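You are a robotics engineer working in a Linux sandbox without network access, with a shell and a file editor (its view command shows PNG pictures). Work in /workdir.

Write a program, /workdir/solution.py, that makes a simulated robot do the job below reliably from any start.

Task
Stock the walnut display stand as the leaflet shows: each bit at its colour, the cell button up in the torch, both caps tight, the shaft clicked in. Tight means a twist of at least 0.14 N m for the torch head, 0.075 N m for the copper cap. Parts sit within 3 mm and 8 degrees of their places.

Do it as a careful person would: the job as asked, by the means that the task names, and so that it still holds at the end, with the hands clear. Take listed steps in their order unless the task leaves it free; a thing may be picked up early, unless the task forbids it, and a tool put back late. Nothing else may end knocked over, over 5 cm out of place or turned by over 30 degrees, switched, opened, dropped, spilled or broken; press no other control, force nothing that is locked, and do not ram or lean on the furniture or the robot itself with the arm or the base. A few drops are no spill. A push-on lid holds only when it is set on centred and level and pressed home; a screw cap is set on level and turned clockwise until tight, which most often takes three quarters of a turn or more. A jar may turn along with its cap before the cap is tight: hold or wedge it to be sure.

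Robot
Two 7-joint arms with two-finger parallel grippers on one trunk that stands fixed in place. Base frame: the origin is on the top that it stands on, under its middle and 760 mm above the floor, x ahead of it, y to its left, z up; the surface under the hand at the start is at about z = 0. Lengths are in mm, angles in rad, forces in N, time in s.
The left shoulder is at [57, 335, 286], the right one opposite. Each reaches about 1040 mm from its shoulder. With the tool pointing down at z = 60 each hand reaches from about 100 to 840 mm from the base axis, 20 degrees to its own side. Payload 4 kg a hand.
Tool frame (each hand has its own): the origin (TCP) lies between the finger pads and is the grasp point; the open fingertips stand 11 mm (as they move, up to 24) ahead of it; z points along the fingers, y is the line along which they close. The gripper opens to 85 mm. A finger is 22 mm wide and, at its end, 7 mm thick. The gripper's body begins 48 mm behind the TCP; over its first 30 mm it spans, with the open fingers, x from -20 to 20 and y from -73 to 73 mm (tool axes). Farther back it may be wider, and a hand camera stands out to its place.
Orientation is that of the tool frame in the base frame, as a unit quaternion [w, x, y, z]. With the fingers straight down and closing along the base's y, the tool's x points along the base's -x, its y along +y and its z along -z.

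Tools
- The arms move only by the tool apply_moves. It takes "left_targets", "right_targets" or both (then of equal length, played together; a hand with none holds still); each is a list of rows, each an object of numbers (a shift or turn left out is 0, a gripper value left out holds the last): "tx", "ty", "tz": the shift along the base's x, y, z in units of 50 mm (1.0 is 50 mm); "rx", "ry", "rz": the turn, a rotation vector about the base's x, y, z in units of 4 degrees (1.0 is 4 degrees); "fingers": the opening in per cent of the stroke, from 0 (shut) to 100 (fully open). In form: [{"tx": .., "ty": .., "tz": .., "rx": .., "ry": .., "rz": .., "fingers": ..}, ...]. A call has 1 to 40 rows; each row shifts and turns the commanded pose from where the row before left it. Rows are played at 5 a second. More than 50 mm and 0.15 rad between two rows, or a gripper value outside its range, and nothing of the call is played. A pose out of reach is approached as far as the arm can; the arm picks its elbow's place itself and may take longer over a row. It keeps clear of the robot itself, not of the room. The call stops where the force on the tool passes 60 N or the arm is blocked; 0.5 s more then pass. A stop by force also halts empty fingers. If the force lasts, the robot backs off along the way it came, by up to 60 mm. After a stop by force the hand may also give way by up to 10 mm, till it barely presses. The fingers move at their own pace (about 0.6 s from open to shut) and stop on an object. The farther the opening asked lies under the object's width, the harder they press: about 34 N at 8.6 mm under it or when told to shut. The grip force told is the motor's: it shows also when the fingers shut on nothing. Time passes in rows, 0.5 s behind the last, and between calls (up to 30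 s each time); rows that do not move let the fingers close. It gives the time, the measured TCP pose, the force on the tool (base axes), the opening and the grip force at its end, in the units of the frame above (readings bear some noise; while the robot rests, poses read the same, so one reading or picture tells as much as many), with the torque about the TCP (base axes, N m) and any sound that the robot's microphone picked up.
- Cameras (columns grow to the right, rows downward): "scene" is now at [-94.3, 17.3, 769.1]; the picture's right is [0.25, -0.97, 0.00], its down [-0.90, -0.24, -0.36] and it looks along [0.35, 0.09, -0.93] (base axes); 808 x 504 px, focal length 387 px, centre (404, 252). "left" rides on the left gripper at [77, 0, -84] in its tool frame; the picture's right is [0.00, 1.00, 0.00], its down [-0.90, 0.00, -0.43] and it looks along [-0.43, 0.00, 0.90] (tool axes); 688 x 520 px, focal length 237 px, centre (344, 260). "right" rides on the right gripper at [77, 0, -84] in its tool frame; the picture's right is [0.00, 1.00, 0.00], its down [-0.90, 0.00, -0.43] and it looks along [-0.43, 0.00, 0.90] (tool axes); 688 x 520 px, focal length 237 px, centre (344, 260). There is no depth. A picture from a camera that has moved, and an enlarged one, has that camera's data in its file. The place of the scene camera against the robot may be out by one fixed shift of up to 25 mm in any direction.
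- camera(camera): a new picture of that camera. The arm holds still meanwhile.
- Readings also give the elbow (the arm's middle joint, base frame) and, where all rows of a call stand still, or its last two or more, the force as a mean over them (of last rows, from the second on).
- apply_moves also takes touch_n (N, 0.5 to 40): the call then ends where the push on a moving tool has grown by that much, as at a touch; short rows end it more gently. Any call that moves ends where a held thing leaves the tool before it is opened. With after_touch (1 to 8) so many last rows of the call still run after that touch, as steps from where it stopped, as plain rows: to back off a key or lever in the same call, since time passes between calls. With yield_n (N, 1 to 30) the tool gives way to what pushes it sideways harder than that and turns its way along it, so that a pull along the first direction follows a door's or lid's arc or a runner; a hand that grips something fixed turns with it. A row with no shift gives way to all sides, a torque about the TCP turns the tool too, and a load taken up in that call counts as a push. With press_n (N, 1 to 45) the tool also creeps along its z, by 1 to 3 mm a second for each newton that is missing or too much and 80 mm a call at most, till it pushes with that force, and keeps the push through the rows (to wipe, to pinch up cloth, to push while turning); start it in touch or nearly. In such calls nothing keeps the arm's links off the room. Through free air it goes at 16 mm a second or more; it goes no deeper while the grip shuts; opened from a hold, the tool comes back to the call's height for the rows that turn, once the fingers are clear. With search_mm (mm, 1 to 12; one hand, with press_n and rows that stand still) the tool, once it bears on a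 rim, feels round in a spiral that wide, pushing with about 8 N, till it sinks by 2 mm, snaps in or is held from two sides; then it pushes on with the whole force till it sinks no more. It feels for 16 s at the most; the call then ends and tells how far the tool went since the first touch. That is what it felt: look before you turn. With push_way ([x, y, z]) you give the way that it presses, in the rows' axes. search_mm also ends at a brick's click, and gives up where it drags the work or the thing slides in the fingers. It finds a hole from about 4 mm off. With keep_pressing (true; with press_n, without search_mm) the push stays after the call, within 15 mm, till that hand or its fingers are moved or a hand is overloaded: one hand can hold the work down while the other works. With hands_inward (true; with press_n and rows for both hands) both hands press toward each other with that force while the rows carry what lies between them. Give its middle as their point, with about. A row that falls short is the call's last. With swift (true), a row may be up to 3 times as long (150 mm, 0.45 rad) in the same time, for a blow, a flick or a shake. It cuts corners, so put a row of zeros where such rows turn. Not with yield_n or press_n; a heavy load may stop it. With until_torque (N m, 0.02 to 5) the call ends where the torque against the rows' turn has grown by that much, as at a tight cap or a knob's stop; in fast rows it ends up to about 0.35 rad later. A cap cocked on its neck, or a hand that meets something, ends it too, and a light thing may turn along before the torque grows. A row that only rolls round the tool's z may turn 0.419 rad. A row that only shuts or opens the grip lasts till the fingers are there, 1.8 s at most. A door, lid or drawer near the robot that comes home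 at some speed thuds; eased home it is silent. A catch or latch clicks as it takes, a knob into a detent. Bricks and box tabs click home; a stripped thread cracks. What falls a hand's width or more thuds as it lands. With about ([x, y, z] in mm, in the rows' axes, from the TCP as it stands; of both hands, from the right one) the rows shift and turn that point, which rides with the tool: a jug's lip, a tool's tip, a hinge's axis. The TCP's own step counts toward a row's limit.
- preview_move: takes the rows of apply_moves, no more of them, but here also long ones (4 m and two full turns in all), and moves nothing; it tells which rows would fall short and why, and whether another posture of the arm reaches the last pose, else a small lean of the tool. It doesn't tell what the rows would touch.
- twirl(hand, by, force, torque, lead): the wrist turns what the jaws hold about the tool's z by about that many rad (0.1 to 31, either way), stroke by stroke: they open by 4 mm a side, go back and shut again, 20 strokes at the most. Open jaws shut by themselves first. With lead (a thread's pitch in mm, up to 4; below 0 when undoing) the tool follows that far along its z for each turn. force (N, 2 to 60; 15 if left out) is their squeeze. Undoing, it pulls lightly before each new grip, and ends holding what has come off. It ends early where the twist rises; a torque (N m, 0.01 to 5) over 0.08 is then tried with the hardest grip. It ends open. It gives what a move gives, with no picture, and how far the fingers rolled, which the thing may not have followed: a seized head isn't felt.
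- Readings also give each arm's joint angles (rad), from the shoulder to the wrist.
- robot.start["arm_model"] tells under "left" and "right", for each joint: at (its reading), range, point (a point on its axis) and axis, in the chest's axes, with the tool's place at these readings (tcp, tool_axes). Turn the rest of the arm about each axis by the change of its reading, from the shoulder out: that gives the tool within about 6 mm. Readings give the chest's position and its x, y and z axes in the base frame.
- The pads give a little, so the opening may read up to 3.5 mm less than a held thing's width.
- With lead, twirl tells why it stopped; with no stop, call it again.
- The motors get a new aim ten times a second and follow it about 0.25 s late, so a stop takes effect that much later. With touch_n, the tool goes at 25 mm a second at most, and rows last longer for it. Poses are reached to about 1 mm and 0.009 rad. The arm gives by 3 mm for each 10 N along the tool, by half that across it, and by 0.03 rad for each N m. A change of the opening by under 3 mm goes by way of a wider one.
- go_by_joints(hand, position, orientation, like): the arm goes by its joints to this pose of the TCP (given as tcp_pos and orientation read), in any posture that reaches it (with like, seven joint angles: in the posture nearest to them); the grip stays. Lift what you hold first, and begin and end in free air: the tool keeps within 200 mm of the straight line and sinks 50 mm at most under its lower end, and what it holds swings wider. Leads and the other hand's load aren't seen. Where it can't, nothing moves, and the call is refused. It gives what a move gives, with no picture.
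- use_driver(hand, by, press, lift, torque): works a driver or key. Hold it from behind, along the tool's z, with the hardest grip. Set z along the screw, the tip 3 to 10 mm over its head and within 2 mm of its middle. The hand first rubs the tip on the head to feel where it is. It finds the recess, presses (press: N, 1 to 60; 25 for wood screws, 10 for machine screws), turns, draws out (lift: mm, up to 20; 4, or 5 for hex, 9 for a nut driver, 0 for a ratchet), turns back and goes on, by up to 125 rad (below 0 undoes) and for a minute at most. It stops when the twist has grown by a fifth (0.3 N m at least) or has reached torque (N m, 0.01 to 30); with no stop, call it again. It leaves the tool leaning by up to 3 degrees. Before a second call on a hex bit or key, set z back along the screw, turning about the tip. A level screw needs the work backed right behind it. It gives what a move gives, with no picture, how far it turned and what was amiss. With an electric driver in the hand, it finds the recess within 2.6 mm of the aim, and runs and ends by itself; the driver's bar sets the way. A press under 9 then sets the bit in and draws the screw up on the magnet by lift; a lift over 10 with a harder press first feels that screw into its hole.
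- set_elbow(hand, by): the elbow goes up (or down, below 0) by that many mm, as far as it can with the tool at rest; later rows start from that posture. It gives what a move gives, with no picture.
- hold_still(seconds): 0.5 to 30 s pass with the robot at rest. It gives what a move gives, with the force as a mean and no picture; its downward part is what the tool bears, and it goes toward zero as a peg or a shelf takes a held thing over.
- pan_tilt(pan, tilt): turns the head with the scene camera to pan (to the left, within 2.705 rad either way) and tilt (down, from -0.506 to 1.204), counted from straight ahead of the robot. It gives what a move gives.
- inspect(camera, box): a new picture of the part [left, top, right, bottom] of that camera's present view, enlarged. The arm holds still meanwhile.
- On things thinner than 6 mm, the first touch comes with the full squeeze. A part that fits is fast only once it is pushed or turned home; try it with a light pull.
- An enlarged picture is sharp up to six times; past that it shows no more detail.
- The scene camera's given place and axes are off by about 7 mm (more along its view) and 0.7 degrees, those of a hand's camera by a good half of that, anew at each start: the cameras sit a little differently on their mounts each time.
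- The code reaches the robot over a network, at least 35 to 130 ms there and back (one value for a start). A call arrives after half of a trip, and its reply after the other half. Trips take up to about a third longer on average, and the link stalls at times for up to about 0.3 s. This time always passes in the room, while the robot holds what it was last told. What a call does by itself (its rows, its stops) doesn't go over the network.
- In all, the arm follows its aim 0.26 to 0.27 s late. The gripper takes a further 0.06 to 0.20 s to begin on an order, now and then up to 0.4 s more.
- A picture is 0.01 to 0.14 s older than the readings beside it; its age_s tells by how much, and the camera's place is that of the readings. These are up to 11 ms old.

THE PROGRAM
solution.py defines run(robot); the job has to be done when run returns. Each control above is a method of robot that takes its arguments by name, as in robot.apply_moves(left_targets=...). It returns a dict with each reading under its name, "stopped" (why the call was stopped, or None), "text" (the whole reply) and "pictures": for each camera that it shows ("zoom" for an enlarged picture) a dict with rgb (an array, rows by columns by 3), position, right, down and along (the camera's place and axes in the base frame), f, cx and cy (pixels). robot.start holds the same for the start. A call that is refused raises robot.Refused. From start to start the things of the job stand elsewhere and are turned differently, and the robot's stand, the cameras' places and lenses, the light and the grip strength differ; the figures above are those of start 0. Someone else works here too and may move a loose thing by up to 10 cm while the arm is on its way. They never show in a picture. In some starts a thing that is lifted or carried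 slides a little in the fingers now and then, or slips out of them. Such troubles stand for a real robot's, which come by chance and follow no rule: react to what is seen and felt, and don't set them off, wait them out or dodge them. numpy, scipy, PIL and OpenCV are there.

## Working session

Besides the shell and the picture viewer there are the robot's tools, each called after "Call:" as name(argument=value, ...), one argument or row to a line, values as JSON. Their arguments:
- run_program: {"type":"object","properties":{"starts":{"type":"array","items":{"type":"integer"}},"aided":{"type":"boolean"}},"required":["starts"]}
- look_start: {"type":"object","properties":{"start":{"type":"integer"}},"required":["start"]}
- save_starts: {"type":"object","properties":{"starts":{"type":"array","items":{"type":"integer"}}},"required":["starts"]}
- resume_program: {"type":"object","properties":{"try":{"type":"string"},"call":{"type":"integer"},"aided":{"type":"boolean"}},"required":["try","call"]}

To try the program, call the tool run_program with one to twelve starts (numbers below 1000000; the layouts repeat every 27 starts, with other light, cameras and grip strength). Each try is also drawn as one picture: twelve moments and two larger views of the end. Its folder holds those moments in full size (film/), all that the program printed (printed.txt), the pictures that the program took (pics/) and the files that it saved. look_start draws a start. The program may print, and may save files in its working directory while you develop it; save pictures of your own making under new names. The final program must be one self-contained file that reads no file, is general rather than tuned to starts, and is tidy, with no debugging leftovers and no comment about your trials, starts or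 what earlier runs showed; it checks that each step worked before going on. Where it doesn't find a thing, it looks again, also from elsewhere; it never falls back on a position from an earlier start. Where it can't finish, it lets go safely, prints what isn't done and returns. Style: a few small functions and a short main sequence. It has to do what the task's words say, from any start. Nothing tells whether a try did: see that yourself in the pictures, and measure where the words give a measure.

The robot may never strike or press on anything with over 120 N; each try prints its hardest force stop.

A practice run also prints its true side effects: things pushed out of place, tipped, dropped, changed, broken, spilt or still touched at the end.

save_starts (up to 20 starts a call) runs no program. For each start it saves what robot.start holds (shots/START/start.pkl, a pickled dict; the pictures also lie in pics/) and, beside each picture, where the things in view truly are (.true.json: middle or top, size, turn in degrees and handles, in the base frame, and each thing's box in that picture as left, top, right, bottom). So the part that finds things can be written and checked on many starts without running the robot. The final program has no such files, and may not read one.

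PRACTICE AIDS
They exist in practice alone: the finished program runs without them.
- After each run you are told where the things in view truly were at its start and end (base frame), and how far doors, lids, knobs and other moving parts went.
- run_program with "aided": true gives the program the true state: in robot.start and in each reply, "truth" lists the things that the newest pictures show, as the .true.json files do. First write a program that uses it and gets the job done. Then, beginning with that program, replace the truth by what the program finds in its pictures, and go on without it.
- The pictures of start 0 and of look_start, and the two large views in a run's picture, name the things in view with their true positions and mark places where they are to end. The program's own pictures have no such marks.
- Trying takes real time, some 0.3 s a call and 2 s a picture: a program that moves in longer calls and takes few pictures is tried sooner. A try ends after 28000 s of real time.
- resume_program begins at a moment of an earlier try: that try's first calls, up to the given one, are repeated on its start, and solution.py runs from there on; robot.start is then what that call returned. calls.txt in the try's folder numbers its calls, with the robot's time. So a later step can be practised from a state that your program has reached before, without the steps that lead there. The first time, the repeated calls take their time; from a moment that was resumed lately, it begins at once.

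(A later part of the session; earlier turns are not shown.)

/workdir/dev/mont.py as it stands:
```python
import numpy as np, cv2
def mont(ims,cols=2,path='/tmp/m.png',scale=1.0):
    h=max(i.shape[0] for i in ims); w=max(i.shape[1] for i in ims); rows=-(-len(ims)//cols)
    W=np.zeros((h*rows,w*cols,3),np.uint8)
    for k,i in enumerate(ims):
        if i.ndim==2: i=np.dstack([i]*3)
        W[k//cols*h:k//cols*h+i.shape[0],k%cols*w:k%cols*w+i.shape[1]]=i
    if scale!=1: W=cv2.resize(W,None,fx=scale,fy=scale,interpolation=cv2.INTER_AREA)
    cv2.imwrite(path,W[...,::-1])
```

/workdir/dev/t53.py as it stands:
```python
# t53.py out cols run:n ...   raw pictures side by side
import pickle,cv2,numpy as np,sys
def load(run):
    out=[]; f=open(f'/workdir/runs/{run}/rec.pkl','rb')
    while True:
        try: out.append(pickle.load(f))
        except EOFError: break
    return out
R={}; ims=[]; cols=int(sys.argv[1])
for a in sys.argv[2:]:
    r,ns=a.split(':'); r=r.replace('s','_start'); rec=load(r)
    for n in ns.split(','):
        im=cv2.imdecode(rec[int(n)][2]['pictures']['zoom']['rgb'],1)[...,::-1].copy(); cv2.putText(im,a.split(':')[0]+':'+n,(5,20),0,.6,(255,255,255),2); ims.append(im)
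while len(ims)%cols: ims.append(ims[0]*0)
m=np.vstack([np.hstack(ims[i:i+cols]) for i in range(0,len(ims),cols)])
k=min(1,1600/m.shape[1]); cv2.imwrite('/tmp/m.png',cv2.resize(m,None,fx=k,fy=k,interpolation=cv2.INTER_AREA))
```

```bash
cd /workdir/dev; W=150 ./lh 033_start204 205 382; W=150 ./lh 033_start204 570 601
```

```text
[205 537.4] refit torch head 0.47 (287.9,90.4,74.4 y-85.1 t0.0)
[205 537.4] ===== extension shaft
[207 537.4] plan_move extension shaft left cost 1.9 pick(311.2,197.2,69.4 z>174 t165.0 r180) put(297.8,38.5,137.9 z>-175 t165.0 r180) span 12.0 to dri
[210 540.7] support ['extension shaft'] 0.38
[210 540.7] refit extension shaft 0.36 (307.2,196.8,5.0 y-95.3 t0.0)
[214 548.0] FORCED DROP
[216 551.1] PRINT extension shaft: the extension shaft slipped out of the fingers
[216 551.1] --- survey extension shaft
[228 569.2] slide stand 0.29 (270.0,-13.8,0.0 y-84.5 t0.0)
[228 569.2] leads_for extension shaft [[354,116,6]]
[239 615.6] examine extension shaft 0.49 sup 0.54 views 5 (355.9,147.4,5.6 z>-90 t88.7 r15)
[239 615.6] settle extension shaft None (355.9,147.4,6.0 z>-90 t90.0 r15)
[242 625.4] refit extension shaft 0.56 (355.9,146.8,6.0 z>-89 t90.0 r15)
[242 625.4] refit extension shaft 0.45 (353.3,83.9,6.0 z>90 t90.0 r165)
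[242 625.4] refit_loose extension shaft 0.56 (355.9,146.8,6.0 z>-89 t90.0 r15)
[242 625.4] settle extension shaft None (355.9,146.8,6.0 z>-89 t90.0 r15)
[242 625.4] plan_move none
[246 651.3] PRINT extension shaft: the extension shaft had to be pushed clear
[246 651.3] --- survey extension shaft
[258 671.8] leads_for extension shaft [[353,167,6]]
[269 713.7] examine extension shaft 0.43 sup 0.42 views 5 (361.6,196.7,3.9 z>-105 t87.4 r77)
[269 713.7] settle extension shaft None (361.6,196.7,6.0 z>-105 t90.0 r77)
[272 722.5] refit extension shaft 0.40 (361.0,196.7,6.0 z>-103 t90.0 r77)
[272 722.5] refit extension shaft 0.35 (342.4,135.7,6.0 z>75 t90.0 r103)
[272 722.5] refit_loose extension shaft 0.40 (361.0,196.7,6.0 z>-103 t90.0 r77)
[272 722.5] settle extension shaft None (361.0,196.7,6.0 z>-103 t90.0 r77)
[275 740.1] plan_move extension shaft right cost 27.3 pick(346.6,167.8,23.4 z>-13 t165.0 r-0) put(162.5,-63.0,23.4 z>-167 t165.0 r-0) span 61.4 to Non
[278 745.1] support ['extension shaft'] 0.36
[278 745.1] refit extension shaft 0.40 (356.6,197.2,6.0 z>-104 t90.0 r77)
[278 745.1] refit extension shaft 0.37 (347.2,135.2,6.0 z>78 t90.0 r103)
[278 745.1] refit_loose extension shaft 0.40 (356.6,197.2,6.0 z>-104 t90.0 r77)
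[283 756.7] PRINT extension shaft: the extension shaft was missed by the fingers
[283 756.7] --- survey extension shaft
[295 776.2] slide stand 0.29 (270.1,-13.7,0.0 y-84.6 t0.0)
[295 776.2] leads_for extension shaft [[373,192,6],[575,-329,40]]
[308 815.9] examine extension shaft 0.39 sup 0.42 views 5 (386.6,219.7,3.7 z>-114 t86.5 r-11)
[308 815.9] examine extension shaft 0.46 sup 0.49 views 2 (568.8,-330.0,68.1 z>3 t169.2 r45)
[308 815.9] PRINT Not seen so far: extension shaft
[308 815.9] slide stand 0.29 (270.1,-13.7,0.0 y-84.6 t0.0)
[308 815.9] leads_for extension shaft [[570,-330,47],[316,606,51],[601,-326,61]]
[319 848.7] examine extension shaft 0.39 sup 0.46 views 2 (570.6,-327.9,61.1 z>5 t166.6 r-30)
[319 848.7] examine extension shaft 0.28 sup 0.29 views 2 (318.5,581.0,50.6 z>94 t104.8 r40)
[319 848.7] examine extension shaft 0.28 sup 0.28 views 2 (611.8,-332.3,11.0 z>170 t16.0 r162)
[319 848.7] PRINT Not seen so far: extension shaft
[335 897.6] slide stand 0.29 (270.2,-13.7,0.0 y-84.6 t0.0)
[335 897.6] leads_for extension shaft [[373,192,6],[575,-330,36]]
[358 984.8] examine extension shaft 0.36 sup 0.35 views 5 (387.2,219.9,5.9 z>-114 t89.3 r43)
[358 984.8] examine extension shaft 0.45 sup 0.47 views 4 (569.4,-329.6,67.2 y7.4 t170.7)
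[358 984.8] settle extension shaft None (569.4,-329.6,67.2 y7.4 t170.7)
[361 998.5] refit extension shaft 0.46 (570.3,-327.8,67.2 y-1.1 t170.7)
[361 998.5] refit extension shaft 0.49 (584.9,-329.0,5.1 y0.2 t9.3)
[361 998.5] refit_loose extension shaft 0.46 (570.3,-327.8,67.2 y-1.1 t170.7)
[361 998.5] settle extension shaft None (570.3,-327.8,67.2 y-1.1 t170.7)
[365 1030.3] plan_move extension shaft right cost 42.7 pick(557.1,-327.7,51.1 z>-2 t145.8 r-1) put(142.8,-135.0,21.6 z>-0 t115.0 r180) span 12.0 to No
[368 1033.7] support ['extension shaft'] 0.24
[368 1033.7] refit extension shaft 0.47 (567.2,-323.4,67.2 y2.6 t170.7)
[368 1033.7] refit extension shaft 0.31 (587.3,-323.1,5.1 y1.2 t9.3)
[368 1033.7] refit_loose extension shaft 0.47 (567.2,-323.4,67.2 y2.6 t170.7)
[372 1065.7] plan_move extension shaft right cost 41.0 pick(554.1,-324.2,51.1 z>2 t145.8 r-1) put(142.8,-135.0,21.6 z>-0 t115.0 r180) span 12.0 to Non
[375 1069.1] support ['extension shaft'] 0.36
[375 1069.1] refit extension shaft 0.46 (570.0,-323.7,67.2 y5.1 t170.7)
[375 1069.1] refit extension shaft 0.37 (577.0,-317.3,5.1 y1.1 t9.3)
[375 1069.1] refit_loose extension shaft 0.46 (570.0,-323.7,67.2 y5.1 t170.7)
[380 1079.0] PRINT extension shaft: the extension shaft was missed by the fingers
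[380 1079.0] --- survey extension shaft
<run_path>.Mishap: the pry bar is where no hand can get at it
During handling of the above exception,another exception occurred:
RuntimeError: too many mishaps
[573 1635.8] FORCED DROP
[575 1639.8] PRINT pry bar: the pry bar slipped out of the fingers
[575 1639.8] --- survey pry bar
[587 1663.1] leads_for pry bar [[282,-187,25]]
[597 1708.3] examine pry bar 0.49 sup 0.35 views 4 (317.7,-153.3,25.6 z>-137 t89.5 r-112) TRUE off [1.07 0.67 4.09] tilt 90 yaw 133.0
[597 1708.3] settle pry bar None (317.7,-153.3,25.6 z>-137 t89.5 r-112) TRUE off [1.07 0.67 4.09] tilt 90 yaw 133.0
[600 1717.7] refit pry bar 0.41 (316.8,-154.0,25.6 z>-137 t89.5 r-112) TRUE off [0. 0.07 4.09] tilt 90 yaw 133.0
[600 1717.7] refit pry bar 0.33 (310.4,-148.1,28.3 z>-137 t89.5 r-22) TRUE off [-6.42 6.06 6.81] tilt 90 yaw 133.0
[600 1717.7] refit pry bar 0.41 (316.8,-154.0,25.6 z>-137 t89.5 r68) TRUE off [0.02 0.1 4.09] tilt 90 yaw 133.0
[600 1717.7] refit pry bar 0.34 (310.4,-148.1,28.3 z>-137 t89.5 r158) TRUE off [-6.41 6.07 6.81] tilt 90 yaw 133.0
[600 1717.7] refit pry bar 0.38 (242.6,-223.5,26.4 z>43 t90.5 r-68) TRUE off [-0.81 -1.42 3.92] tilt 90 yaw 133.0
[600 1717.7] refit pry bar 0.34 (238.5,-214.4,29.1 z>43 t90.5 r22) TRUE off [-4.76 7.58 6.64] tilt 90 yaw 133.0
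[600 1717.7] refit pry bar 0.37 (242.6,-223.5,26.4 z>43 t90.5 r112) TRUE off [-0.83 -1.42 3.92] tilt 90 yaw 133.0
[600 1717.7] refit pry bar 0.35 (238.6,-214.3,29.1 z>43 t90.5 r-158) TRUE off [-4.69 7.64 6.64] tilt 90 yaw 133.0
[600 1717.7] refit_loose pry bar 0.41 (316.8,-154.0,25.6 z>-137 t89.5 r-112)
[600 1717.7] settle pry bar None (316.8,-154.0,25.6 z>-137 t89.5 r-112) TRUE off [0. 0.07 4.09] tilt 90 yaw 133.0
[600 1717.7] plan_move none
[600 1717.7] PRINT pry bar: the pry bar is where no hand can get at it
[600 1717.7] --- survey pry bar
<run_path>.Mishap: the pry bar is where no hand can get at it
During handling of the above exception,another exception occurred:
RuntimeError: too many mishaps
```

```bash
cd /workdir/dev; f() { W=140 ./lh $1 $2 $3 | grep -v "refit \|survey\|slide\|^<run\|^During\|^Runtime"; }; for r in 196 197 201 202 203; do echo "#### $r"; grep -E "FORCED|PRINT" ../runs/033_start$r/log.txt | cut -c1-90 | head -9; done; echo; echo 196; f 033_start196 330 720 | grep -v "settle\|leads" | head -50
```

```text
#### 196
[139  267.8] PRINT copper cap: the copper cap slipped out of the fingers
[286  699.3] PRINT pen: the pen is not where it was
[323  796.1] FORCED DROP
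[325  799.8] PRINT pry bar: the pry bar slipped out of the fingers
[358  921.1] PRINT pry bar: the pry bar had to be pushed clear
[384  993.9] PRINT pry bar: the pry bar is where no hand can get at it
[418 1135.5] PRINT pry bar: the pry bar had to be pushed clear
[452 1249.7] PRINT pry bar: the pry bar had to be pushed clear
[480 1325.8] PRINT pry bar: the pry bar is where no hand can get at it
#### 197
[117  231.0] FORCED DROP
[119  234.3] PRINT cell: the cell slipped out of the fingers
[243  652.7] FORCED DROP
[245  656.1] PRINT extension shaft: the extension shaft slipped out of the fingers
[397  903.3] FORCED DROP
[399  907.3] PRINT yellow bit: the yellow bit slipped out of the fingers
[437 1038.5] PRINT yellow bit: the yellow bit had to be pushed clear
[470 1108.9] PRINT yellow bit: the yellow bit is where no hand can get at it
[495 1207.2] PRINT yellow bit: the yellow bit is where no hand can get at it
#### 201
[ 72  155.7] FORCED DROP
[ 74  158.6] PRINT torch barrel: the torch barrel slipped out of the fingers
[402  877.0] FORCED DROP
[404  879.8] PRINT orange bit: the orange bit slipped out of the fingers
[429  951.9] PRINT Not seen so far: orange bit
[438  992.5] PRINT Not seen so far: orange bit
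[567 1259.5] FORCED DROP
[569 1261.7] PRINT white bit: the white bit slipped out of the fingers
[712 1517.0] PRINT white bit: the white bit is not where it was
#### 202
[103  210.9] FORCED DROP
[105  215.5] PRINT copper capsule: the copper capsule slipped out of the fingers
[303  709.0] FORCED DROP
[305  712.5] PRINT bit rail: the bit rail slipped out of the fingers
[451  959.3] FORCED DROP
[453  963.6] PRINT white bit: the white bit slipped out of the fingers
[477 1021.2] PRINT Not seen so far: white bit
[487 1057.9] PRINT Not seen so far: white bit
[526 1189.3] PRINT Not seen so far: white bit
#### 203
[ 99  206.5] PRINT copper capsule: the copper capsule slipped out of the fingers
[260  668.5] FORCED DROP
[262  671.6] PRINT pen: the pen slipped out of the fingers
[319  811.0] FORCED DROP
[321  814.6] PRINT pry bar: the pry bar slipped out of the fingers
[351  893.4] PRINT pry bar: the pry bar is where no hand can get at it
[381  976.7] PRINT pry bar: the pry bar is where no hand can get at it
[426 1089.9] PRINT pry bar: the pry bar slipped out of the fingers
[549 1318.8] FORCED DROP

196
[347 862.3] examine pry bar 0.60 sup 0.62 views 4 (292.9,-137.6,3.1 z>-176 t89.6 r-93) TRUE off [0.03 0.06 0.4 ] tilt 90 yaw -86.0
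[350 873.0] refit_loose pry bar 0.68 (293.1,-137.1,3.0 z>-176 t90.0 r-90)
[350 873.0] plan_move none
[358 921.1] PRINT pry bar: the pry bar had to be pushed clear
[381 983.4] examine pry bar 0.51 sup 0.45 views 5 (314.2,-134.8,4.8 z>-177 t89.7 r-64) TRUE off [0.33 0.31 2.1 ] tilt 90 yaw -87.0
[384 993.9] refit_loose pry bar 0.47 (313.0,-134.6,4.8 z>-177 t89.7 r-64)
[384 993.9] plan_move none
[384 993.9] PRINT pry bar: the pry bar is where no hand can get at it
[407 1082.5] examine pry bar 0.52 sup 0.46 views 5 (313.8,-135.5,6.3 z>-177 t90.8 r-63) TRUE off [-0.09 -0.01 2.62] tilt 90 yaw -87.0
[410 1093.5] refit_loose pry bar 0.45 (313.4,-135.4,6.3 z>-177 t90.8 r-63)
[410 1093.5] plan_move none
[418 1135.5] PRINT pry bar: the pry bar had to be pushed clear
[441 1195.5] examine pry bar 0.46 sup 0.41 views 5 (316.0,-135.7,7.6 z>-178 t91.3 r-63) TRUE off [ 0.01 -0.67 3.46] tilt 90 yaw -87.0
[444 1206.5] refit_loose pry bar 0.41 (315.6,-135.3,7.6 z>-177 t91.3 r-63)
[444 1206.5] plan_move none
[452 1249.7] PRINT pry bar: the pry bar had to be pushed clear
[464 1269.8] REFUSED go_by_joints it found no way there; nothing moved
[477 1314.2] examine pry bar 0.44 sup 0.37 views 5 (237.7,-138.8,7.3 z>2 t91.8 r-118) TRUE off [-0.39 0.01 2.77] tilt 90 yaw -89.0
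[480 1325.8] refit_loose pry bar 0.36 (236.2,-138.5,7.3 z>2 t91.8 r-118)
[480 1325.8] plan_move none
[480 1325.8] PRINT pry bar: the pry bar is where no hand can get at it
[503 1407.3] examine pry bar 0.50 sup 0.43 views 5 (339.2,-135.0,4.1 z>-178 t88.4 r-64) TRUE off [1.25 0.41 2.49] tilt 90 yaw -89.0
[506 1417.8] refit_loose pry bar 0.46 (338.2,-135.4,4.1 z>-179 t88.4 r-64)
[506 1417.8] plan_move none
[506 1417.8] PRINT pry bar: the pry bar is where no hand can get at it
[529 1501.9] examine pry bar 0.49 sup 0.41 views 5 (339.5,-135.1,4.2 z>-178 t88.5 r-64) TRUE off [1.55 0.34 2.55] tilt 90 yaw -89.0
[532 1512.4] refit_loose pry bar 0.47 (338.2,-135.5,4.2 z>-179 t88.5 r-64)
[532 1512.4] plan_move none
[532 1512.4] PRINT pry bar: the pry bar is where no hand can get at it
[555 1597.8] examine pry bar 0.53 sup 0.46 views 5 (339.1,-135.4,4.7 z>-178 t88.6 r116) TRUE off [1.16 0.24 2.91] tilt 90 yaw -89.0
[558 1609.9] refit_loose pry bar 0.45 (338.3,-135.6,4.7 z>-179 t88.6 r116)
[558 1609.9] plan_move none
[558 1609.9] PRINT pry bar: the pry bar is where no hand can get at it
[581 1690.8] examine pry bar 0.49 sup 0.39 views 5 (237.4,-137.5,5.3 z>1 t88.6 r-116) TRUE off [-0.65 -0.04 3.47] tilt 90 yaw -89.0
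[584 1700.6] refit_loose pry bar 0.39 (236.4,-137.2,5.3 z>1 t88.6 r-116)
[584 1700.6] plan_move none
[589 1731.8] PRINT pry bar: the pry bar had to be pushed clear
[612 1797.5] examine pry bar 0.51 sup 0.44 views 5 (339.5,-135.1,4.8 z>-178 t88.9 r116) TRUE off [0.57 0.22 2.79] tilt 90 yaw -89.0
[615 1809.0] refit_loose pry bar 0.45 (338.3,-135.3,4.8 z>-178 t88.9 r116)
[615 1809.0] plan_move none
[620 1844.1] PRINT pry bar: the pry bar had to be pushed clear
[643 1905.6] examine pry bar 0.50 sup 0.44 views 5 (339.4,-134.8,4.6 z>-178 t88.6 r-64) TRUE off [0.46 0.46 2.88] tilt 90 yaw -89.0
[646 1916.8] refit_loose pry bar 0.43 (338.5,-135.1,4.6 z>-178 t88.6 r-64)
[646 1916.8] plan_move none
[646 1916.8] PRINT pry bar: the pry bar is where no hand can get at it
[646 1916.8] ===== bit rail
[663 1975.4] plan_move bit rail right cost 6.1 pick(183.4,192.2,53.2 y-92.1 t180.0) put(231.4,13.8,60.2 y-87.6 t180.0) span 20.0 to stand dr
[668 1989.5] support ['bit rail'] 0.61
[672 1997.4] FORCED DROP
[674 2001.5] PRINT bit rail: the bit rail slipped out of the fingers
```

```bash
cd /workdir/dev; f() { W=150 ./lh $1 $2 $3 | grep -v "refit \|survey\|slide\|^<run\|^During\|^Runtime\|settle"; }; echo 196; f 033_start196 674 720; echo 197; f 033_start197 399 471; echo 201; f 033_start201 404 480;  f 033_start201 567 790; echo 202; f 033_start202 451 526; echo 203;  f 033_start203 319 440; cat rec.py
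```

```text
196
[674 2001.5] PRINT bit rail: the bit rail slipped out of the fingers
[686 2023.0] find_board grey tray 0.29 (247.7,229.7,0.0 y-92.1 t0.0)
[686 2023.0] leads_for bit rail [[272,-138,18],[276,-144,64],[344,-262,17]]
[699 2066.9] examine bit rail 0.35 sup 0.32 views 4 (272.7,-145.8,15.6 z>90 t85.8 r85) TRUE off [ 51.72 -260.81 -23.83] tilt 0 yaw -82.0
[699 2066.9] examine bit rail 0.33 sup 0.32 views 4 (266.9,-145.7,14.9 z>90 t85.6 r85) TRUE off [ 45.9 -260.69 -24.45] tilt 0 yaw -82.0
[699 2066.9] examine bit rail 0.30 sup 0.30 views 3 (352.7,-262.2,27.4 z>-180 t115.7 r90) TRUE off [ 124.48 -385.25 -16.07] tilt 0 yaw -82.0
[699 2066.9] PRINT Not seen so far: bit rail
[699 2066.9] find_board grey tray 0.29 (247.8,229.7,0.0 y-92.1 t0.0)
[699 2066.9] leads_for bit rail [[236,434,12],[586,-328,63],[505,-431,12]]
[713 2107.7] examine bit rail 0.36 sup 0.35 views 3 (230.5,434.1,17.9 z>1 t104.9 r92) TRUE off [ 17.26 311.25 -24.2 ] tilt 0 yaw -82.0
[713 2107.7] examine bit rail 0.35 sup 0.40 views 2 (579.6,-322.6,69.9 z>-74 t92.1 r24) TRUE off [ 360.79 -453.28 29.57] tilt 0 yaw -82.0
[713 2107.7] examine bit rail 0.40 sup 0.43 views 3 (497.3,-431.4,9.4 z>-0 t90.1 r-90) TRUE off [ 284.29 -554.45 -30.65] tilt 0 yaw -82.0
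[713 2107.7] PRINT Not seen so far: bit rail
[713 2107.7] Traceback (most recent call last):
[713 2107.7] real 2993 cpu 468
197
[399 907.3] PRINT yellow bit: the yellow bit slipped out of the fingers
[411 927.0] leads_for yellow bit [[273,190,3],[323,-137,18]]
[426 965.3] examine yellow bit 0.50 sup 0.57 views 4 (249.0,190.5,3.6 z>2 t90.4 r-29) TRUE off [-0.03 0.57 0.47] tilt 90 yaw -87.0
[426 965.3] examine yellow bit 0.38 sup 0.29 views 5 (356.8,-137.7,18.1 z>178 t89.9 r-144) TRUE off [ 57.85 -327.94 15.13] tilt 90 yaw -87.0
[429 980.4] refit_loose yellow bit 0.47 (248.4,191.6,3.2 z>-0 t90.0 r-30)
[429 980.4] plan_move none
[437 1038.5] PRINT yellow bit: the yellow bit had to be pushed clear
[449 1058.4] leads_for yellow bit [[272,318,30],[252,192,4],[331,-137,18]]
[467 1095.1] examine yellow bit 0.16 sup 0.31 views 3 (329.8,315.6,3.9 z>-167 t21.6 r-114) TRUE off [ 68.86 122.66 24.13] tilt 90 yaw -85.0
[467 1095.1] examine yellow bit 0.51 sup 0.58 views 4 (227.6,188.6,3.5 z>5 t90.3 r-89) TRUE off [ 0.48 -0.32 0.33] tilt 90 yaw -85.0
[467 1095.1] examine yellow bit 0.35 sup 0.27 views 5 (306.6,-137.5,18.2 z>1 t89.3 r75) TRUE off [ 79.61 -328.08 15.48] tilt 90 yaw -85.0
[470 1108.9] refit_loose yellow bit 0.50 (227.5,190.4,3.7 z>4 t90.0 r-60)
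[470 1108.9] plan_move none
[470 1108.9] PRINT yellow bit: the yellow bit is where no hand can get at it
201
[404 879.8] PRINT orange bit: the orange bit slipped out of the fingers
[416 908.9] leads_for orange bit [[226,244,30],[654,0,20],[368,486,46],[639,-23,45]]
[429 951.9] examine orange bit 0.36 sup 0.46 views 3 (225.2,244.0,5.1 y-22.9 t0.8) TRUE off [-0.44 0.05 0.1 ] tilt 0 yaw -84.0
[429 951.9] examine orange bit 0.33 sup 0.35 views 3 (374.5,469.7,56.7 z>109 t113.2 r83) TRUE off [141.16 247.41 16.84] tilt 0 yaw -84.0
[429 951.9] PRINT Not seen so far: orange bit
[429 951.9] leads_for orange bit [[226,244,30]]
[438 992.5] examine orange bit 0.41 sup 0.46 views 3 (225.6,244.0,4.6 y-83.8 t0.0) TRUE off [-0.4 0.02 -0.45] tilt 0 yaw -84.0
[438 992.5] PRINT Not seen so far: orange bit
[454 1040.3] leads_for orange bit [[226,244,30],[178,122,54]]
[478 1120.2] examine orange bit 0.45 sup 0.43 views 5 (225.8,243.9,5.2 y-88.5 t1.2) TRUE off [-0.67 0.07 0.21] tilt 0 yaw -84.0
[478 1120.2] examine orange bit 0.10 sup 0.21 views 5 (177.8,122.1,28.4 y-68.6 t1.3) TRUE off [ -48.45 -121.37 23.42] tilt 0 yaw -84.0
[567 1259.5] FORCED DROP
[569 1261.7] PRINT white bit: the white bit slipped out of the fingers
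[582 1287.7] leads_for white bit [[188,243,30],[393,-509,25],[374,462,27]]
[596 1328.5] examine white bit 0.49 sup 0.53 views 2 (186.8,245.8,22.4 z>-110 t90.4 r-150) TRUE off [-0.65 0.29 0.21] tilt 90 yaw -20.0
[596 1328.5] examine white bit 0.38 sup 0.36 views 3 (383.7,-502.8,41.6 z>-21 t137.7 r179) TRUE off [ 220.43 -730.8 1.08] tilt 90 yaw -20.0
[596 1328.5] examine white bit 0.28 sup 0.30 views 3 (377.9,458.1,52.2 z>110 t95.7 r-158) TRUE off [190.34 259.43 27.73] tilt 90 yaw -20.0
[599 1343.4] refit_loose white bit 0.51 (186.7,245.6,22.2 z>-110 t90.0 r-150)
[603 1374.9] plan_move white bit left cost 32.4 pick(172.6,205.9,46.2 z>70 t145.0 r-180) put(150.1,21.6,71.1 z>52 t125.0 r0) span 7.3 to bit rail drop
[612 1409.1] support ['white bit'] 0.54
[612 1409.1] refit_loose white bit 0.57 (187.4,247.2,22.2 z>-110 t90.0 r-150)
[618 1423.2] fit_roll fit_load white bit 0.44 moved [ 0.35 0.68 -0.31] [-0.3 0.22 0.43]
[624 1430.2] fit_roll fit_load white bit 0.44 moved [ 0.15 0.24 -0.25] [-0.25 0.12 0.36]
[624 1430.2] fit_swing white bit moved [ 2.22 0. -1.92]
[631 1437.1] fit_roll fit_load white bit 0.46 moved [-0.14 0.2 -0.08] [-0.19 -0.09 0.32]
[638 1443.9] fit_roll fit_load white bit 0.48 moved [ 0.22 0.05 -0.08] [-0.09 0.17 0.16]
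[644 1449.2] fit_roll fit_load white bit 0.43 moved [ 0.15 0. -0.05] [-0.04 0.12 0.06]
[650 1454.5] fit_roll fit_load white bit 0.49 moved [ 0.26 -0.03 -0.08] [-0.02 0.19 0.03]
[650 1454.5] fit_swing white bit moved [ 3.74 -0. -4.17]
[657 1461.9] fit_roll fit_load white bit 0.44 moved [ 0.03 -0.02 0.2 ] [ 0.01 0.03 -0.03]
[663 1467.3] fit_roll fit_load white bit 0.46 moved [ 0. -0.01 0.07] [ 0. 0.01 -0. ]
[669 1473.1] fit_roll fit_load white bit 0.41 moved [ 0.07 -0.07 0.19] [ 0.05 0.04 -0.13]
[675 1479.0] fit_roll fit_load white bit 0.43 moved [ 0.05 -0.04 0.2 ] [ 0.02 0.06 -0.05]
[681 1484.7] fit_roll fit_load white bit 0.44 moved [ 0.03 -0.01 0.07] [ 0.02 -0. -0.06]
[687 1490.6] fit_roll fit_load white bit 0.46 moved [ 0.14 -0.01 0.01] [ 0. 0.12 -0. ]
[687 1490.6] insert white bit False off [0.56 0.74 5.81] depth 13
[690 1493.1] fit_roll fit_load white bit 0.51 moved [ 0.19 -0. -0.01] [-0. 0.12 0.01]
[697 1501.0] fit_roll fit_load white bit 0.32 moved [-0.02 0.01 0.08] [ 0.01 -0.01 -0.02]
[704 1507.8] fit_roll fit_load white bit 0.37 moved [-0.02 0.12 0.02] [-0.02 -0.09 0.04]
[706 1511.7] insert white bit True off [ 1.04 -0.35 -3.06] depth 13
[712 1517.0] PRINT white bit: the white bit is not where it was
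[724 1537.7] leads_for white bit [[399,-511,18],[420,-572,62],[446,-359,34]]
[739 1575.0] examine white bit 0.33 sup 0.34 views 3 (413.7,-513.6,5.3 z>170 t43.9 r-4) TRUE off [ 211.63 -549.41 -17.66] tilt 75 yaw -42.0
[739 1575.0] examine white bit 0.28 sup 0.33 views 3 (383.5,-568.1,4.0 z>80 t88.8 r-117) TRUE off [ 202.8 -582.49 -36.53] tilt 75 yaw -42.0
[739 1575.0] examine white bit 0.30 sup 0.40 views 3 (458.1,-367.1,21.4 z>87 t93.0 r142) TRUE off [ 274.31 -381.15 -20.91] tilt 75 yaw -42.0
[739 1575.0] PRINT Not seen so far: white bit
[739 1575.0] leads_for white bit [[554,-277,25],[672,-439,19],[213,-541,25]]
[751 1602.1] examine white bit 0.30 sup 0.36 views 2 (551.0,-278.0,0.9 y-133.3 t0.6) TRUE off [ 366.17 -316.85 -15.15] tilt 75 yaw -42.0
[751 1602.1] examine white bit 0.22 sup 0.25 views 3 (209.1,-565.7,12.1 z>97 t79.6 r-149) TRUE off [ 21.1 -580.32 -24.34] tilt 75 yaw -42.0
[751 1602.1] PRINT Not seen so far: white bit
[767 1650.0] leads_for white bit [[227,156,36],[619,-58,55],[635,-33,27]]
[787 1730.9] examine white bit 0.26 sup 0.32 views 5 (214.3,164.2,3.9 z>-9 t91.8 r27) TRUE off [ 53.93 121.2 -37.89] tilt 75 yaw -42.0
[787 1730.9] PRINT Not seen so far: white bit
[787 1730.9] ===== compass
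[790 1740.5] plan_move compass left cost 5.0 pick(166.4,-171.5,51.1 y-44.9 t180.0) put(155.7,-8.0,58.1 y-53.4 t180.0) span 44.0 to stand drop 0
202
[451 959.3] FORCED DROP
[453 963.6] PRINT white bit: the white bit slipped out of the fingers
[465 984.2] leads_for white bit [[462,-555,17],[461,-391,3],[446,-578,3]]
[477 1021.2] examine white bit 0.35 sup 0.39 views 3 (444.4,-546.3,32.7 z>-30 t125.6 r-154) TRUE off [ 216.02 -559.48 -48.86] tilt 15 yaw -145.0
[477 1021.2] examine white bit 0.43 sup 0.51 views 3 (459.5,-417.1,6.0 z>90 t94.2 r-9) TRUE off [ 213.72 -395.13 -62.82] tilt 15 yaw -145.0
[477 1021.2] examine white bit 0.43 sup 0.51 views 3 (433.4,-573.8,31.1 z>-80 t124.1 r149) TRUE off [ 191.09 -597.18 -49.88] tilt 15 yaw -145.0
[477 1021.2] PRINT Not seen so far: white bit
[477 1021.2] leads_for white bit [[285,-604,40],[585,-322,24],[603,-315,4]]
[487 1057.9] examine white bit 0.44 sup 0.38 views 2 (290.4,-593.2,62.8 z>-115 t153.1 r-94) TRUE off [ 39.61 -606.46 -26.51] tilt 15 yaw -145.0
[487 1057.9] examine white bit 0.40 sup 0.47 views 2 (584.6,-323.3,-1.3 y-97.6 t2.9) TRUE off [ 339.57 -325.51 -43.28] tilt 15 yaw -145.0
[487 1057.9] examine white bit 0.39 sup 0.46 views 2 (586.2,-323.3,-1.7 y101.2 t1.8) TRUE off [ 340.12 -325.52 -43.76] tilt 15 yaw -145.0
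[487 1057.9] PRINT Not seen so far: white bit
[503 1108.6] leads_for white bit [[447,-577,3],[582,-336,25],[478,-566,3]]
[526 1189.3] examine white bit 0.36 sup 0.37 views 5 (433.6,-590.8,5.9 z>60 t76.6 r93) TRUE off [ 199.7 -572.68 -55.28] tilt 15 yaw -145.0
[526 1189.3] examine white bit 0.41 sup 0.47 views 4 (582.8,-336.0,-0.2 y149.9 t1.3) TRUE off [ 336.71 -339.49 -42.17] tilt 15 yaw -145.0
[526 1189.3] examine white bit 0.33 sup 0.35 views 5 (455.0,-558.9,5.3 z>-20 t90.9 r158) TRUE off [ 232.56 -570.37 -62.13] tilt 15 yaw -145.0
[526 1189.3] PRINT Not seen so far: white bit
[526 1189.3] ===== compass
203
[319 811.0] FORCED DROP
[321 814.6] PRINT pry bar: the pry bar slipped out of the fingers
[333 838.5] leads_for pry bar [[347,-278,22],[450,-552,46],[513,-441,9]]
[348 879.5] examine pry bar 0.43 sup 0.39 views 3 (347.5,-330.2,16.5 z>90 t90.1 r93) TRUE off [ -17.2 -128.19 -11.63] tilt 58 yaw 86.0
[348 879.5] examine pry bar 0.30 sup 0.35 views 3 (430.1,-544.9,60.1 z>-83 t122.1 r-6) TRUE off [ 70.49 -434.88 5.56] tilt 58 yaw 86.0
[348 879.5] examine pry bar 0.32 sup 0.35 views 3 (512.5,-396.3,10.3 z>-90 t89.5 r14) TRUE off [ 147.52 -294.31 -17.25] tilt 58 yaw 86.0
[351 893.4] refit_loose pry bar 0.40 (347.6,-329.9,16.5 z>90 t90.1 r93)
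[351 893.4] plan_move none
[351 893.4] PRINT pry bar: the pry bar is where no hand can get at it
[363 920.9] leads_for pry bar [[348,-281,27],[514,-438,9],[297,-488,8]]
[378 962.9] examine pry bar 0.48 sup 0.53 views 3 (347.5,-329.8,16.0 z>90 t89.9 r89) TRUE off [ -17.09 -127.82 -11.95] tilt 58 yaw 86.0
[378 962.9] examine pry bar 0.34 sup 0.36 views 3 (512.5,-380.7,11.5 z>-90 t91.2 r16) TRUE off [ 147.86 -278.65 -17.58] tilt 58 yaw 86.0
[378 962.9] examine pry bar 0.34 sup 0.29 views 3 (349.5,-477.6,29.2 z>-172 t100.9 r22) TRUE off [ -64.1 -332.53 -8.29] tilt 58 yaw 86.0
[381 976.7] refit_loose pry bar 0.59 (348.1,-330.0,16.0 z>90 t89.9 r89)
[381 976.7] plan_move none
[381 976.7] PRINT pry bar: the pry bar is where no hand can get at it
[393 1006.0] leads_for pry bar [[347,-278,22],[364,-152,29],[304,-486,8]]
[410 1047.3] examine pry bar 0.39 sup 0.38 views 3 (347.6,-330.1,17.0 z>90 t90.1 r93) TRUE off [ -17.08 -128.13 -11.12] tilt 58 yaw 86.0
[410 1047.3] examine pry bar 0.52 sup 0.63 views 5 (323.7,-149.2,1.9 z>-4 t57.9 r-90) TRUE off [ 0.93 -0.06 0.43] tilt 58 yaw 86.0
[410 1047.3] examine pry bar 0.34 sup 0.33 views 3 (354.0,-476.6,29.0 z>-171 t99.8 r22) TRUE off [ -59.71 -331.98 -7.54] tilt 58 yaw 86.0
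[413 1066.6] refit_loose pry bar 0.67 (323.9,-149.4,1.9 z>-4 t57.9 r-90)
[418 1074.5] plan_move pry bar left cost 13.5 pick(354.3,-151.4,49.9 y176.4 t172.9) put(265.4,-127.6,61.3 z>4 t115.0 r180) span 16.0 to stand drop 0
[421 1079.3] support ['pry bar'] 0.60
[421 1079.3] refit_loose pry bar 0.73 (321.9,-149.0,1.9 z>-4 t57.9 r-90)
[426 1089.9] PRINT pry bar: the pry bar slipped out of the fingers
[438 1113.9] leads_for pry bar [[347,-277,22],[369,-133,25]]
# offline access to a run's record
import pickle,sys,time
exec(open('/workdir/solution.py').read())
from mont import mont
print=_print; _CFG.clear()
class R: pass
def load(run):
    out=[]; f=open(f'/workdir/runs/{run}/rec.pkl','rb')
    while True:
        try: out.append(pickle.load(f))
        except EOFError: break
    return [o for o in out if not isinstance(o[2],str)]
def bench_of(rec):
    r=R(); r.start=rec[0][2]; return Bench(r)
def view_of(rec,n,b):
    name,kw,rep=rec[n]; side=kw['camera']; hand=next(h for h in b.hands if h.side==side)
    k=n-1
    while k>0 and not (rec[k][0] not in('inspect','preview_move') and (rec[k][1].get('hand')==side or side+'_targets' in rec[k][1])): k-=1
    hand.reply=rec[k][2]; pic=dict(rep['pictures']['zoom']); pic['rgb']=cv2.imdecode(pic['rgb'],1)
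    hand.lens.compare(reported_pose(pic),hand.measured); v=View(pic,hand.lens,hand.opening); hand.pose=v.tool; v.raw=pic['rgb']; return v
def pics(rec): return [n for n,r in enumerate(rec) if r[0]=='inspect']
def snap(run,n):
    r=R(); return _load(f'/workdir/runs/{run}/snap/{n}.pkl',r)[0]
def draw(v,things,others=(),k=1):
    im=cv2.resize(v.raw,None,fx=k,fy=k,interpolation=cv2.INTER_CUBIC)
    for t in things:
        p,_,h=visible_edges(v,t,list(others))
        for (x,y),hh in zip(v.project(apply(t.pose,p)),h): cv2.circle(im,(int(((x+.5)*k-.5)*16),int(((y+.5)*k-.5)*16)),10,(0,255,255) if hh else (255,0,255),-1,cv2.LINE_AA,4)
    return im
def crop(v,p,o=(),S=400,span=None,also=()):
    x,y=v.project(p.middle); s=v.focal/norm(v.eye[:3,3]-p.middle); k=S/(s*(span or max(p.length*.9,50)))
    return cv2.warpAffine(draw(v,[p,*also],o,k=k),np.float32([[1,0,S/2-x*k],[0,1,S/2-y*k]]),(S,S))
def held(run):
    """(part name, view, nominal part) for the first put-hover picture of every part in a run"""
    import re
    rec=load(run); log=open(f'/workdir/runs/{run}/log.txt').read().split('\n'); sn=sorted(int(f[:-4]) for f in _os.listdir(f'/workdir/runs/{run}/snap')); out=[]; seen=set()
    for l in log:
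        m=re.match(r'\[ *(\d+) .*fit_load ([a-z ]+) \d',l)
        if m and m[2] not in seen:
            seen.add(m[2]); n=int(m[1]); b=snap(run,max(s for s in sn if s<n)); p=next(q for q in b.parts if q.name==m[2])
            new=next(q for q in make_parts(b.stand,*b.trays) if q.name==p.name); p.solids,p.lines,p.holes=new.solids,new.lines,new.holes
            v=view_of(rec,n,b); h=next(h for h in b.hands if h.side==rec[n][1]['camera'])
            g=max(k for k in range(n) if rec[k][0]=='apply_moves' and [r.get('fingers') for r in rec[k][1].get(h.side+'_targets',[])]==[0])
            i=max(k for k in range(g) if rec[k][0]=='inspect'); vi=view_of(rec,i,b); car=p.parent or p; sight(b,vi,car)
            h.reply=rec[g][2]; loc=inv(h.measured)@p.pose; loc[1,3]=0; h.pose=v.tool; p.parent,p.local=h,loc
            out.append((p,v,b))
    return out
def snaps(run): return sorted(int(f[:-4]) for f in _os.listdir(f'/workdir/runs/{run}/snap') if f.endswith('.pkl'))
class Stop(BaseException): pass
class Fake:
    """gives the recorded replies in turn; state(n, fn) hooks can look at the bench"""
    class Refused(Exception): pass
    def __init__(s,rec,n,stop): s.rec,s.n,s.stop=rec,n,stop; s.start=rec[0][2]
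    def __getattr__(s,name):
        def f(**kw):
            if s.n>=s.stop: raise Stop()
            if name=='preview_move' and s.rec[s.n+1][0]!=name: return {'text':''}
            while s.rec[s.n+1][0]=='preview_move' and name!='preview_move': s.n+=1
            moves=('apply_moves','go_by_joints','twirl')
            if name=='inspect':
                while s.rec[s.n+1][0]!='inspect':
                    s.n+=1; a,k,r=s.rec[s.n]
                    for h in _S['bench'].hands if a in moves else ():
                        if k.get('hand')==h.side or h.side+'_targets' in k: h.reply=r; h.aim=h.pose=h.measured
            if name in moves and s.rec[s.n+1][0]=='inspect': return next(r for a,_,r in s.rec[s.n::-1] if a in moves)
            s.n+=1; a,_,r=s.rec[s.n]; _S['n']=s.n
            r=dict(r); r['pictures']={k:{**v,'rgb':cv2.imdecode(v['rgb'],1)} for k,v in r['pictures'].items()}
            tr=r.get('truth') or {}
            for t in (tr.get('things',[]) if isinstance(tr,dict) else tr): _S['truth'][t['name']]=t
            return r
        return f
_vi=View.__init__
def _vinit(s,picture,*a): _vi(s,picture,*a); s.raw=np.asarray(picture['rgb'])
View.__init__=_vinit
def replay(run,n,stop,log=False):
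    rec=load(run); fake=Fake(rec,n,stop); b,k=_load(f'/workdir/runs/{run}/snap/{n}.pkl',fake)
    _S['log']=sys.stdout if log else None; _S['bench']=b
    try:
        for p in b.parts[k:]: stock(b,p)
    except Stop: pass
    _S['log']=None
    return b
def after(name,fn):
    f=globals()[name]
    def g(*a,**k): r=f(*a,**k); fn(r,*a,**k); return r
    globals()[name]=g
```

```bash
cd /workdir/dev; python3 t53.py 3 033s196:350,384 033s197:429,470 033s204:242,278,600 033s201:712 033s203:351 2>&1 | tail -3
```

```text
    im=cv2.imdecode(rec[int(n)][2]['pictures']['zoom']['rgb'],1)[...,::-1].copy(); cv2.putText(im,a.split(':')[0]+':'+n,(5,20),0,.6,(255,255,255),2); ims.append(im)
                    ~~~~~~~~~~~~~~~~~~~~~~~~~~^^^^^^^^
KeyError: 'zoom'
```

View /tmp/m.png

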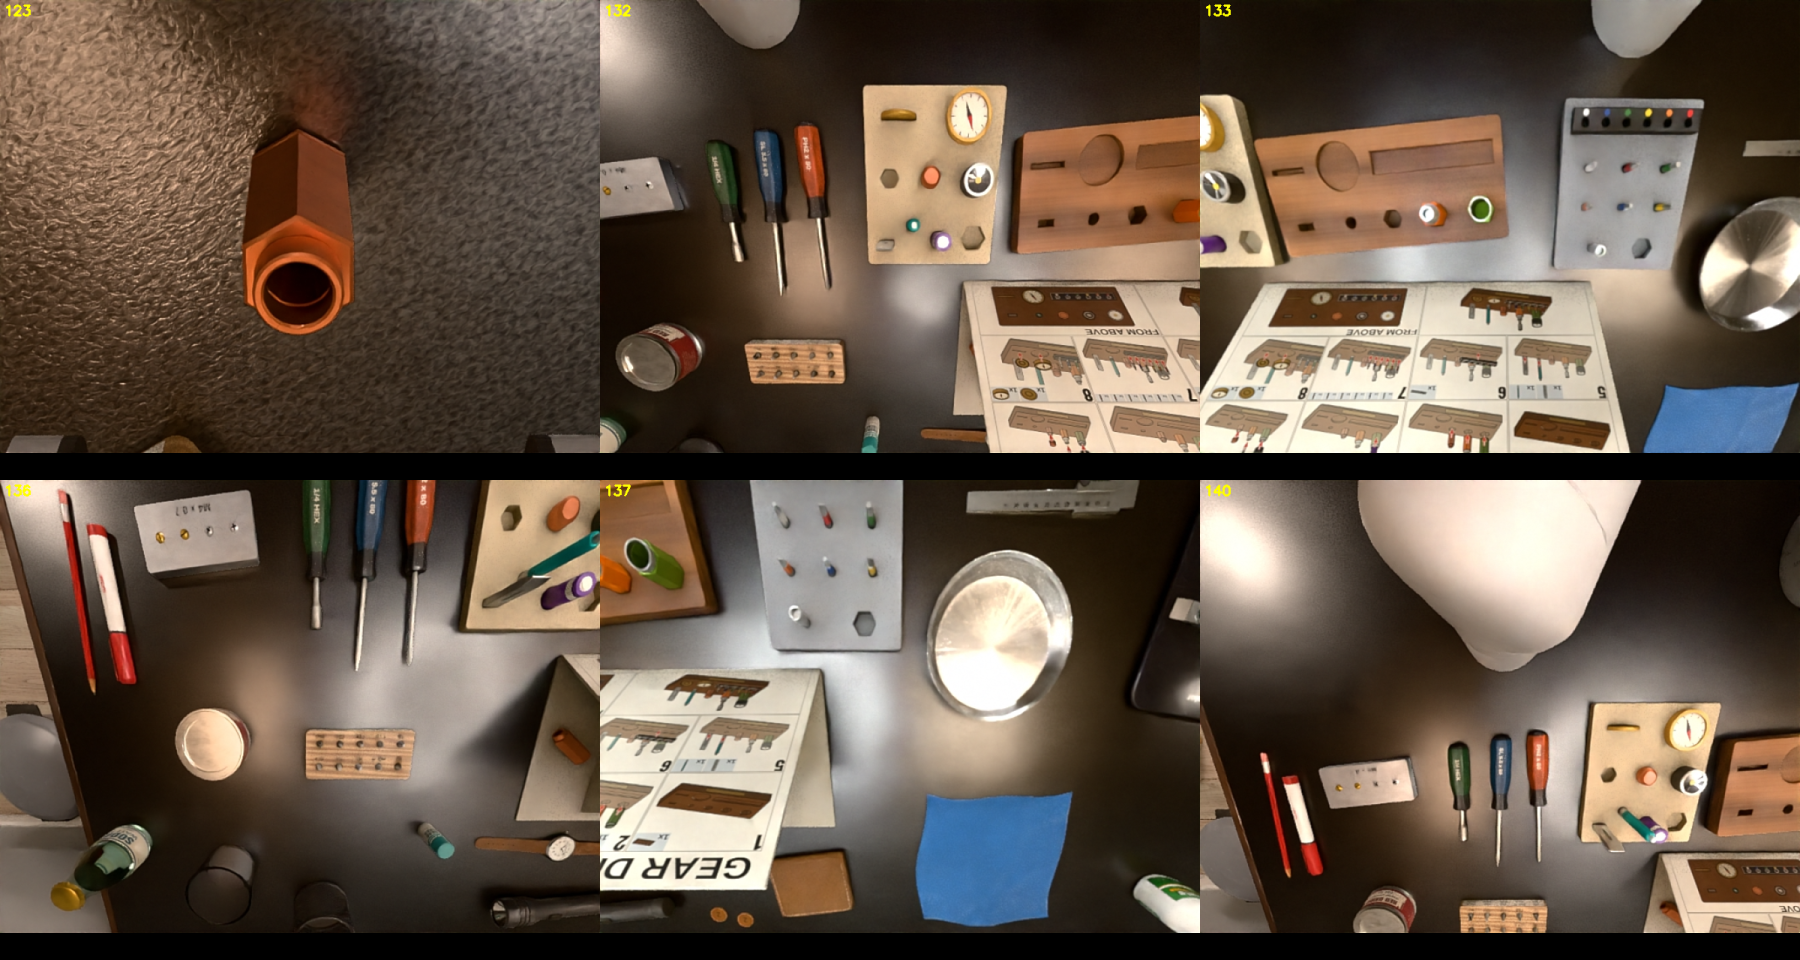

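```bash
cd /workdir/dev; sed -i "s/        im=cv2.imdecode(rec\[int(n)\]/        n=str(max(k for k in range(int(n)+1) if rec[k][0]=='inspect'))\n        im=cv2.imdecode(rec[int(n)]/" t53.py; python3 t53.py 3 033s196:350,384 033s197:429,470 033s204:242,278,600 033s201:712 033s203:351 2>&1 | tail -3
```

```text
(no output)
```

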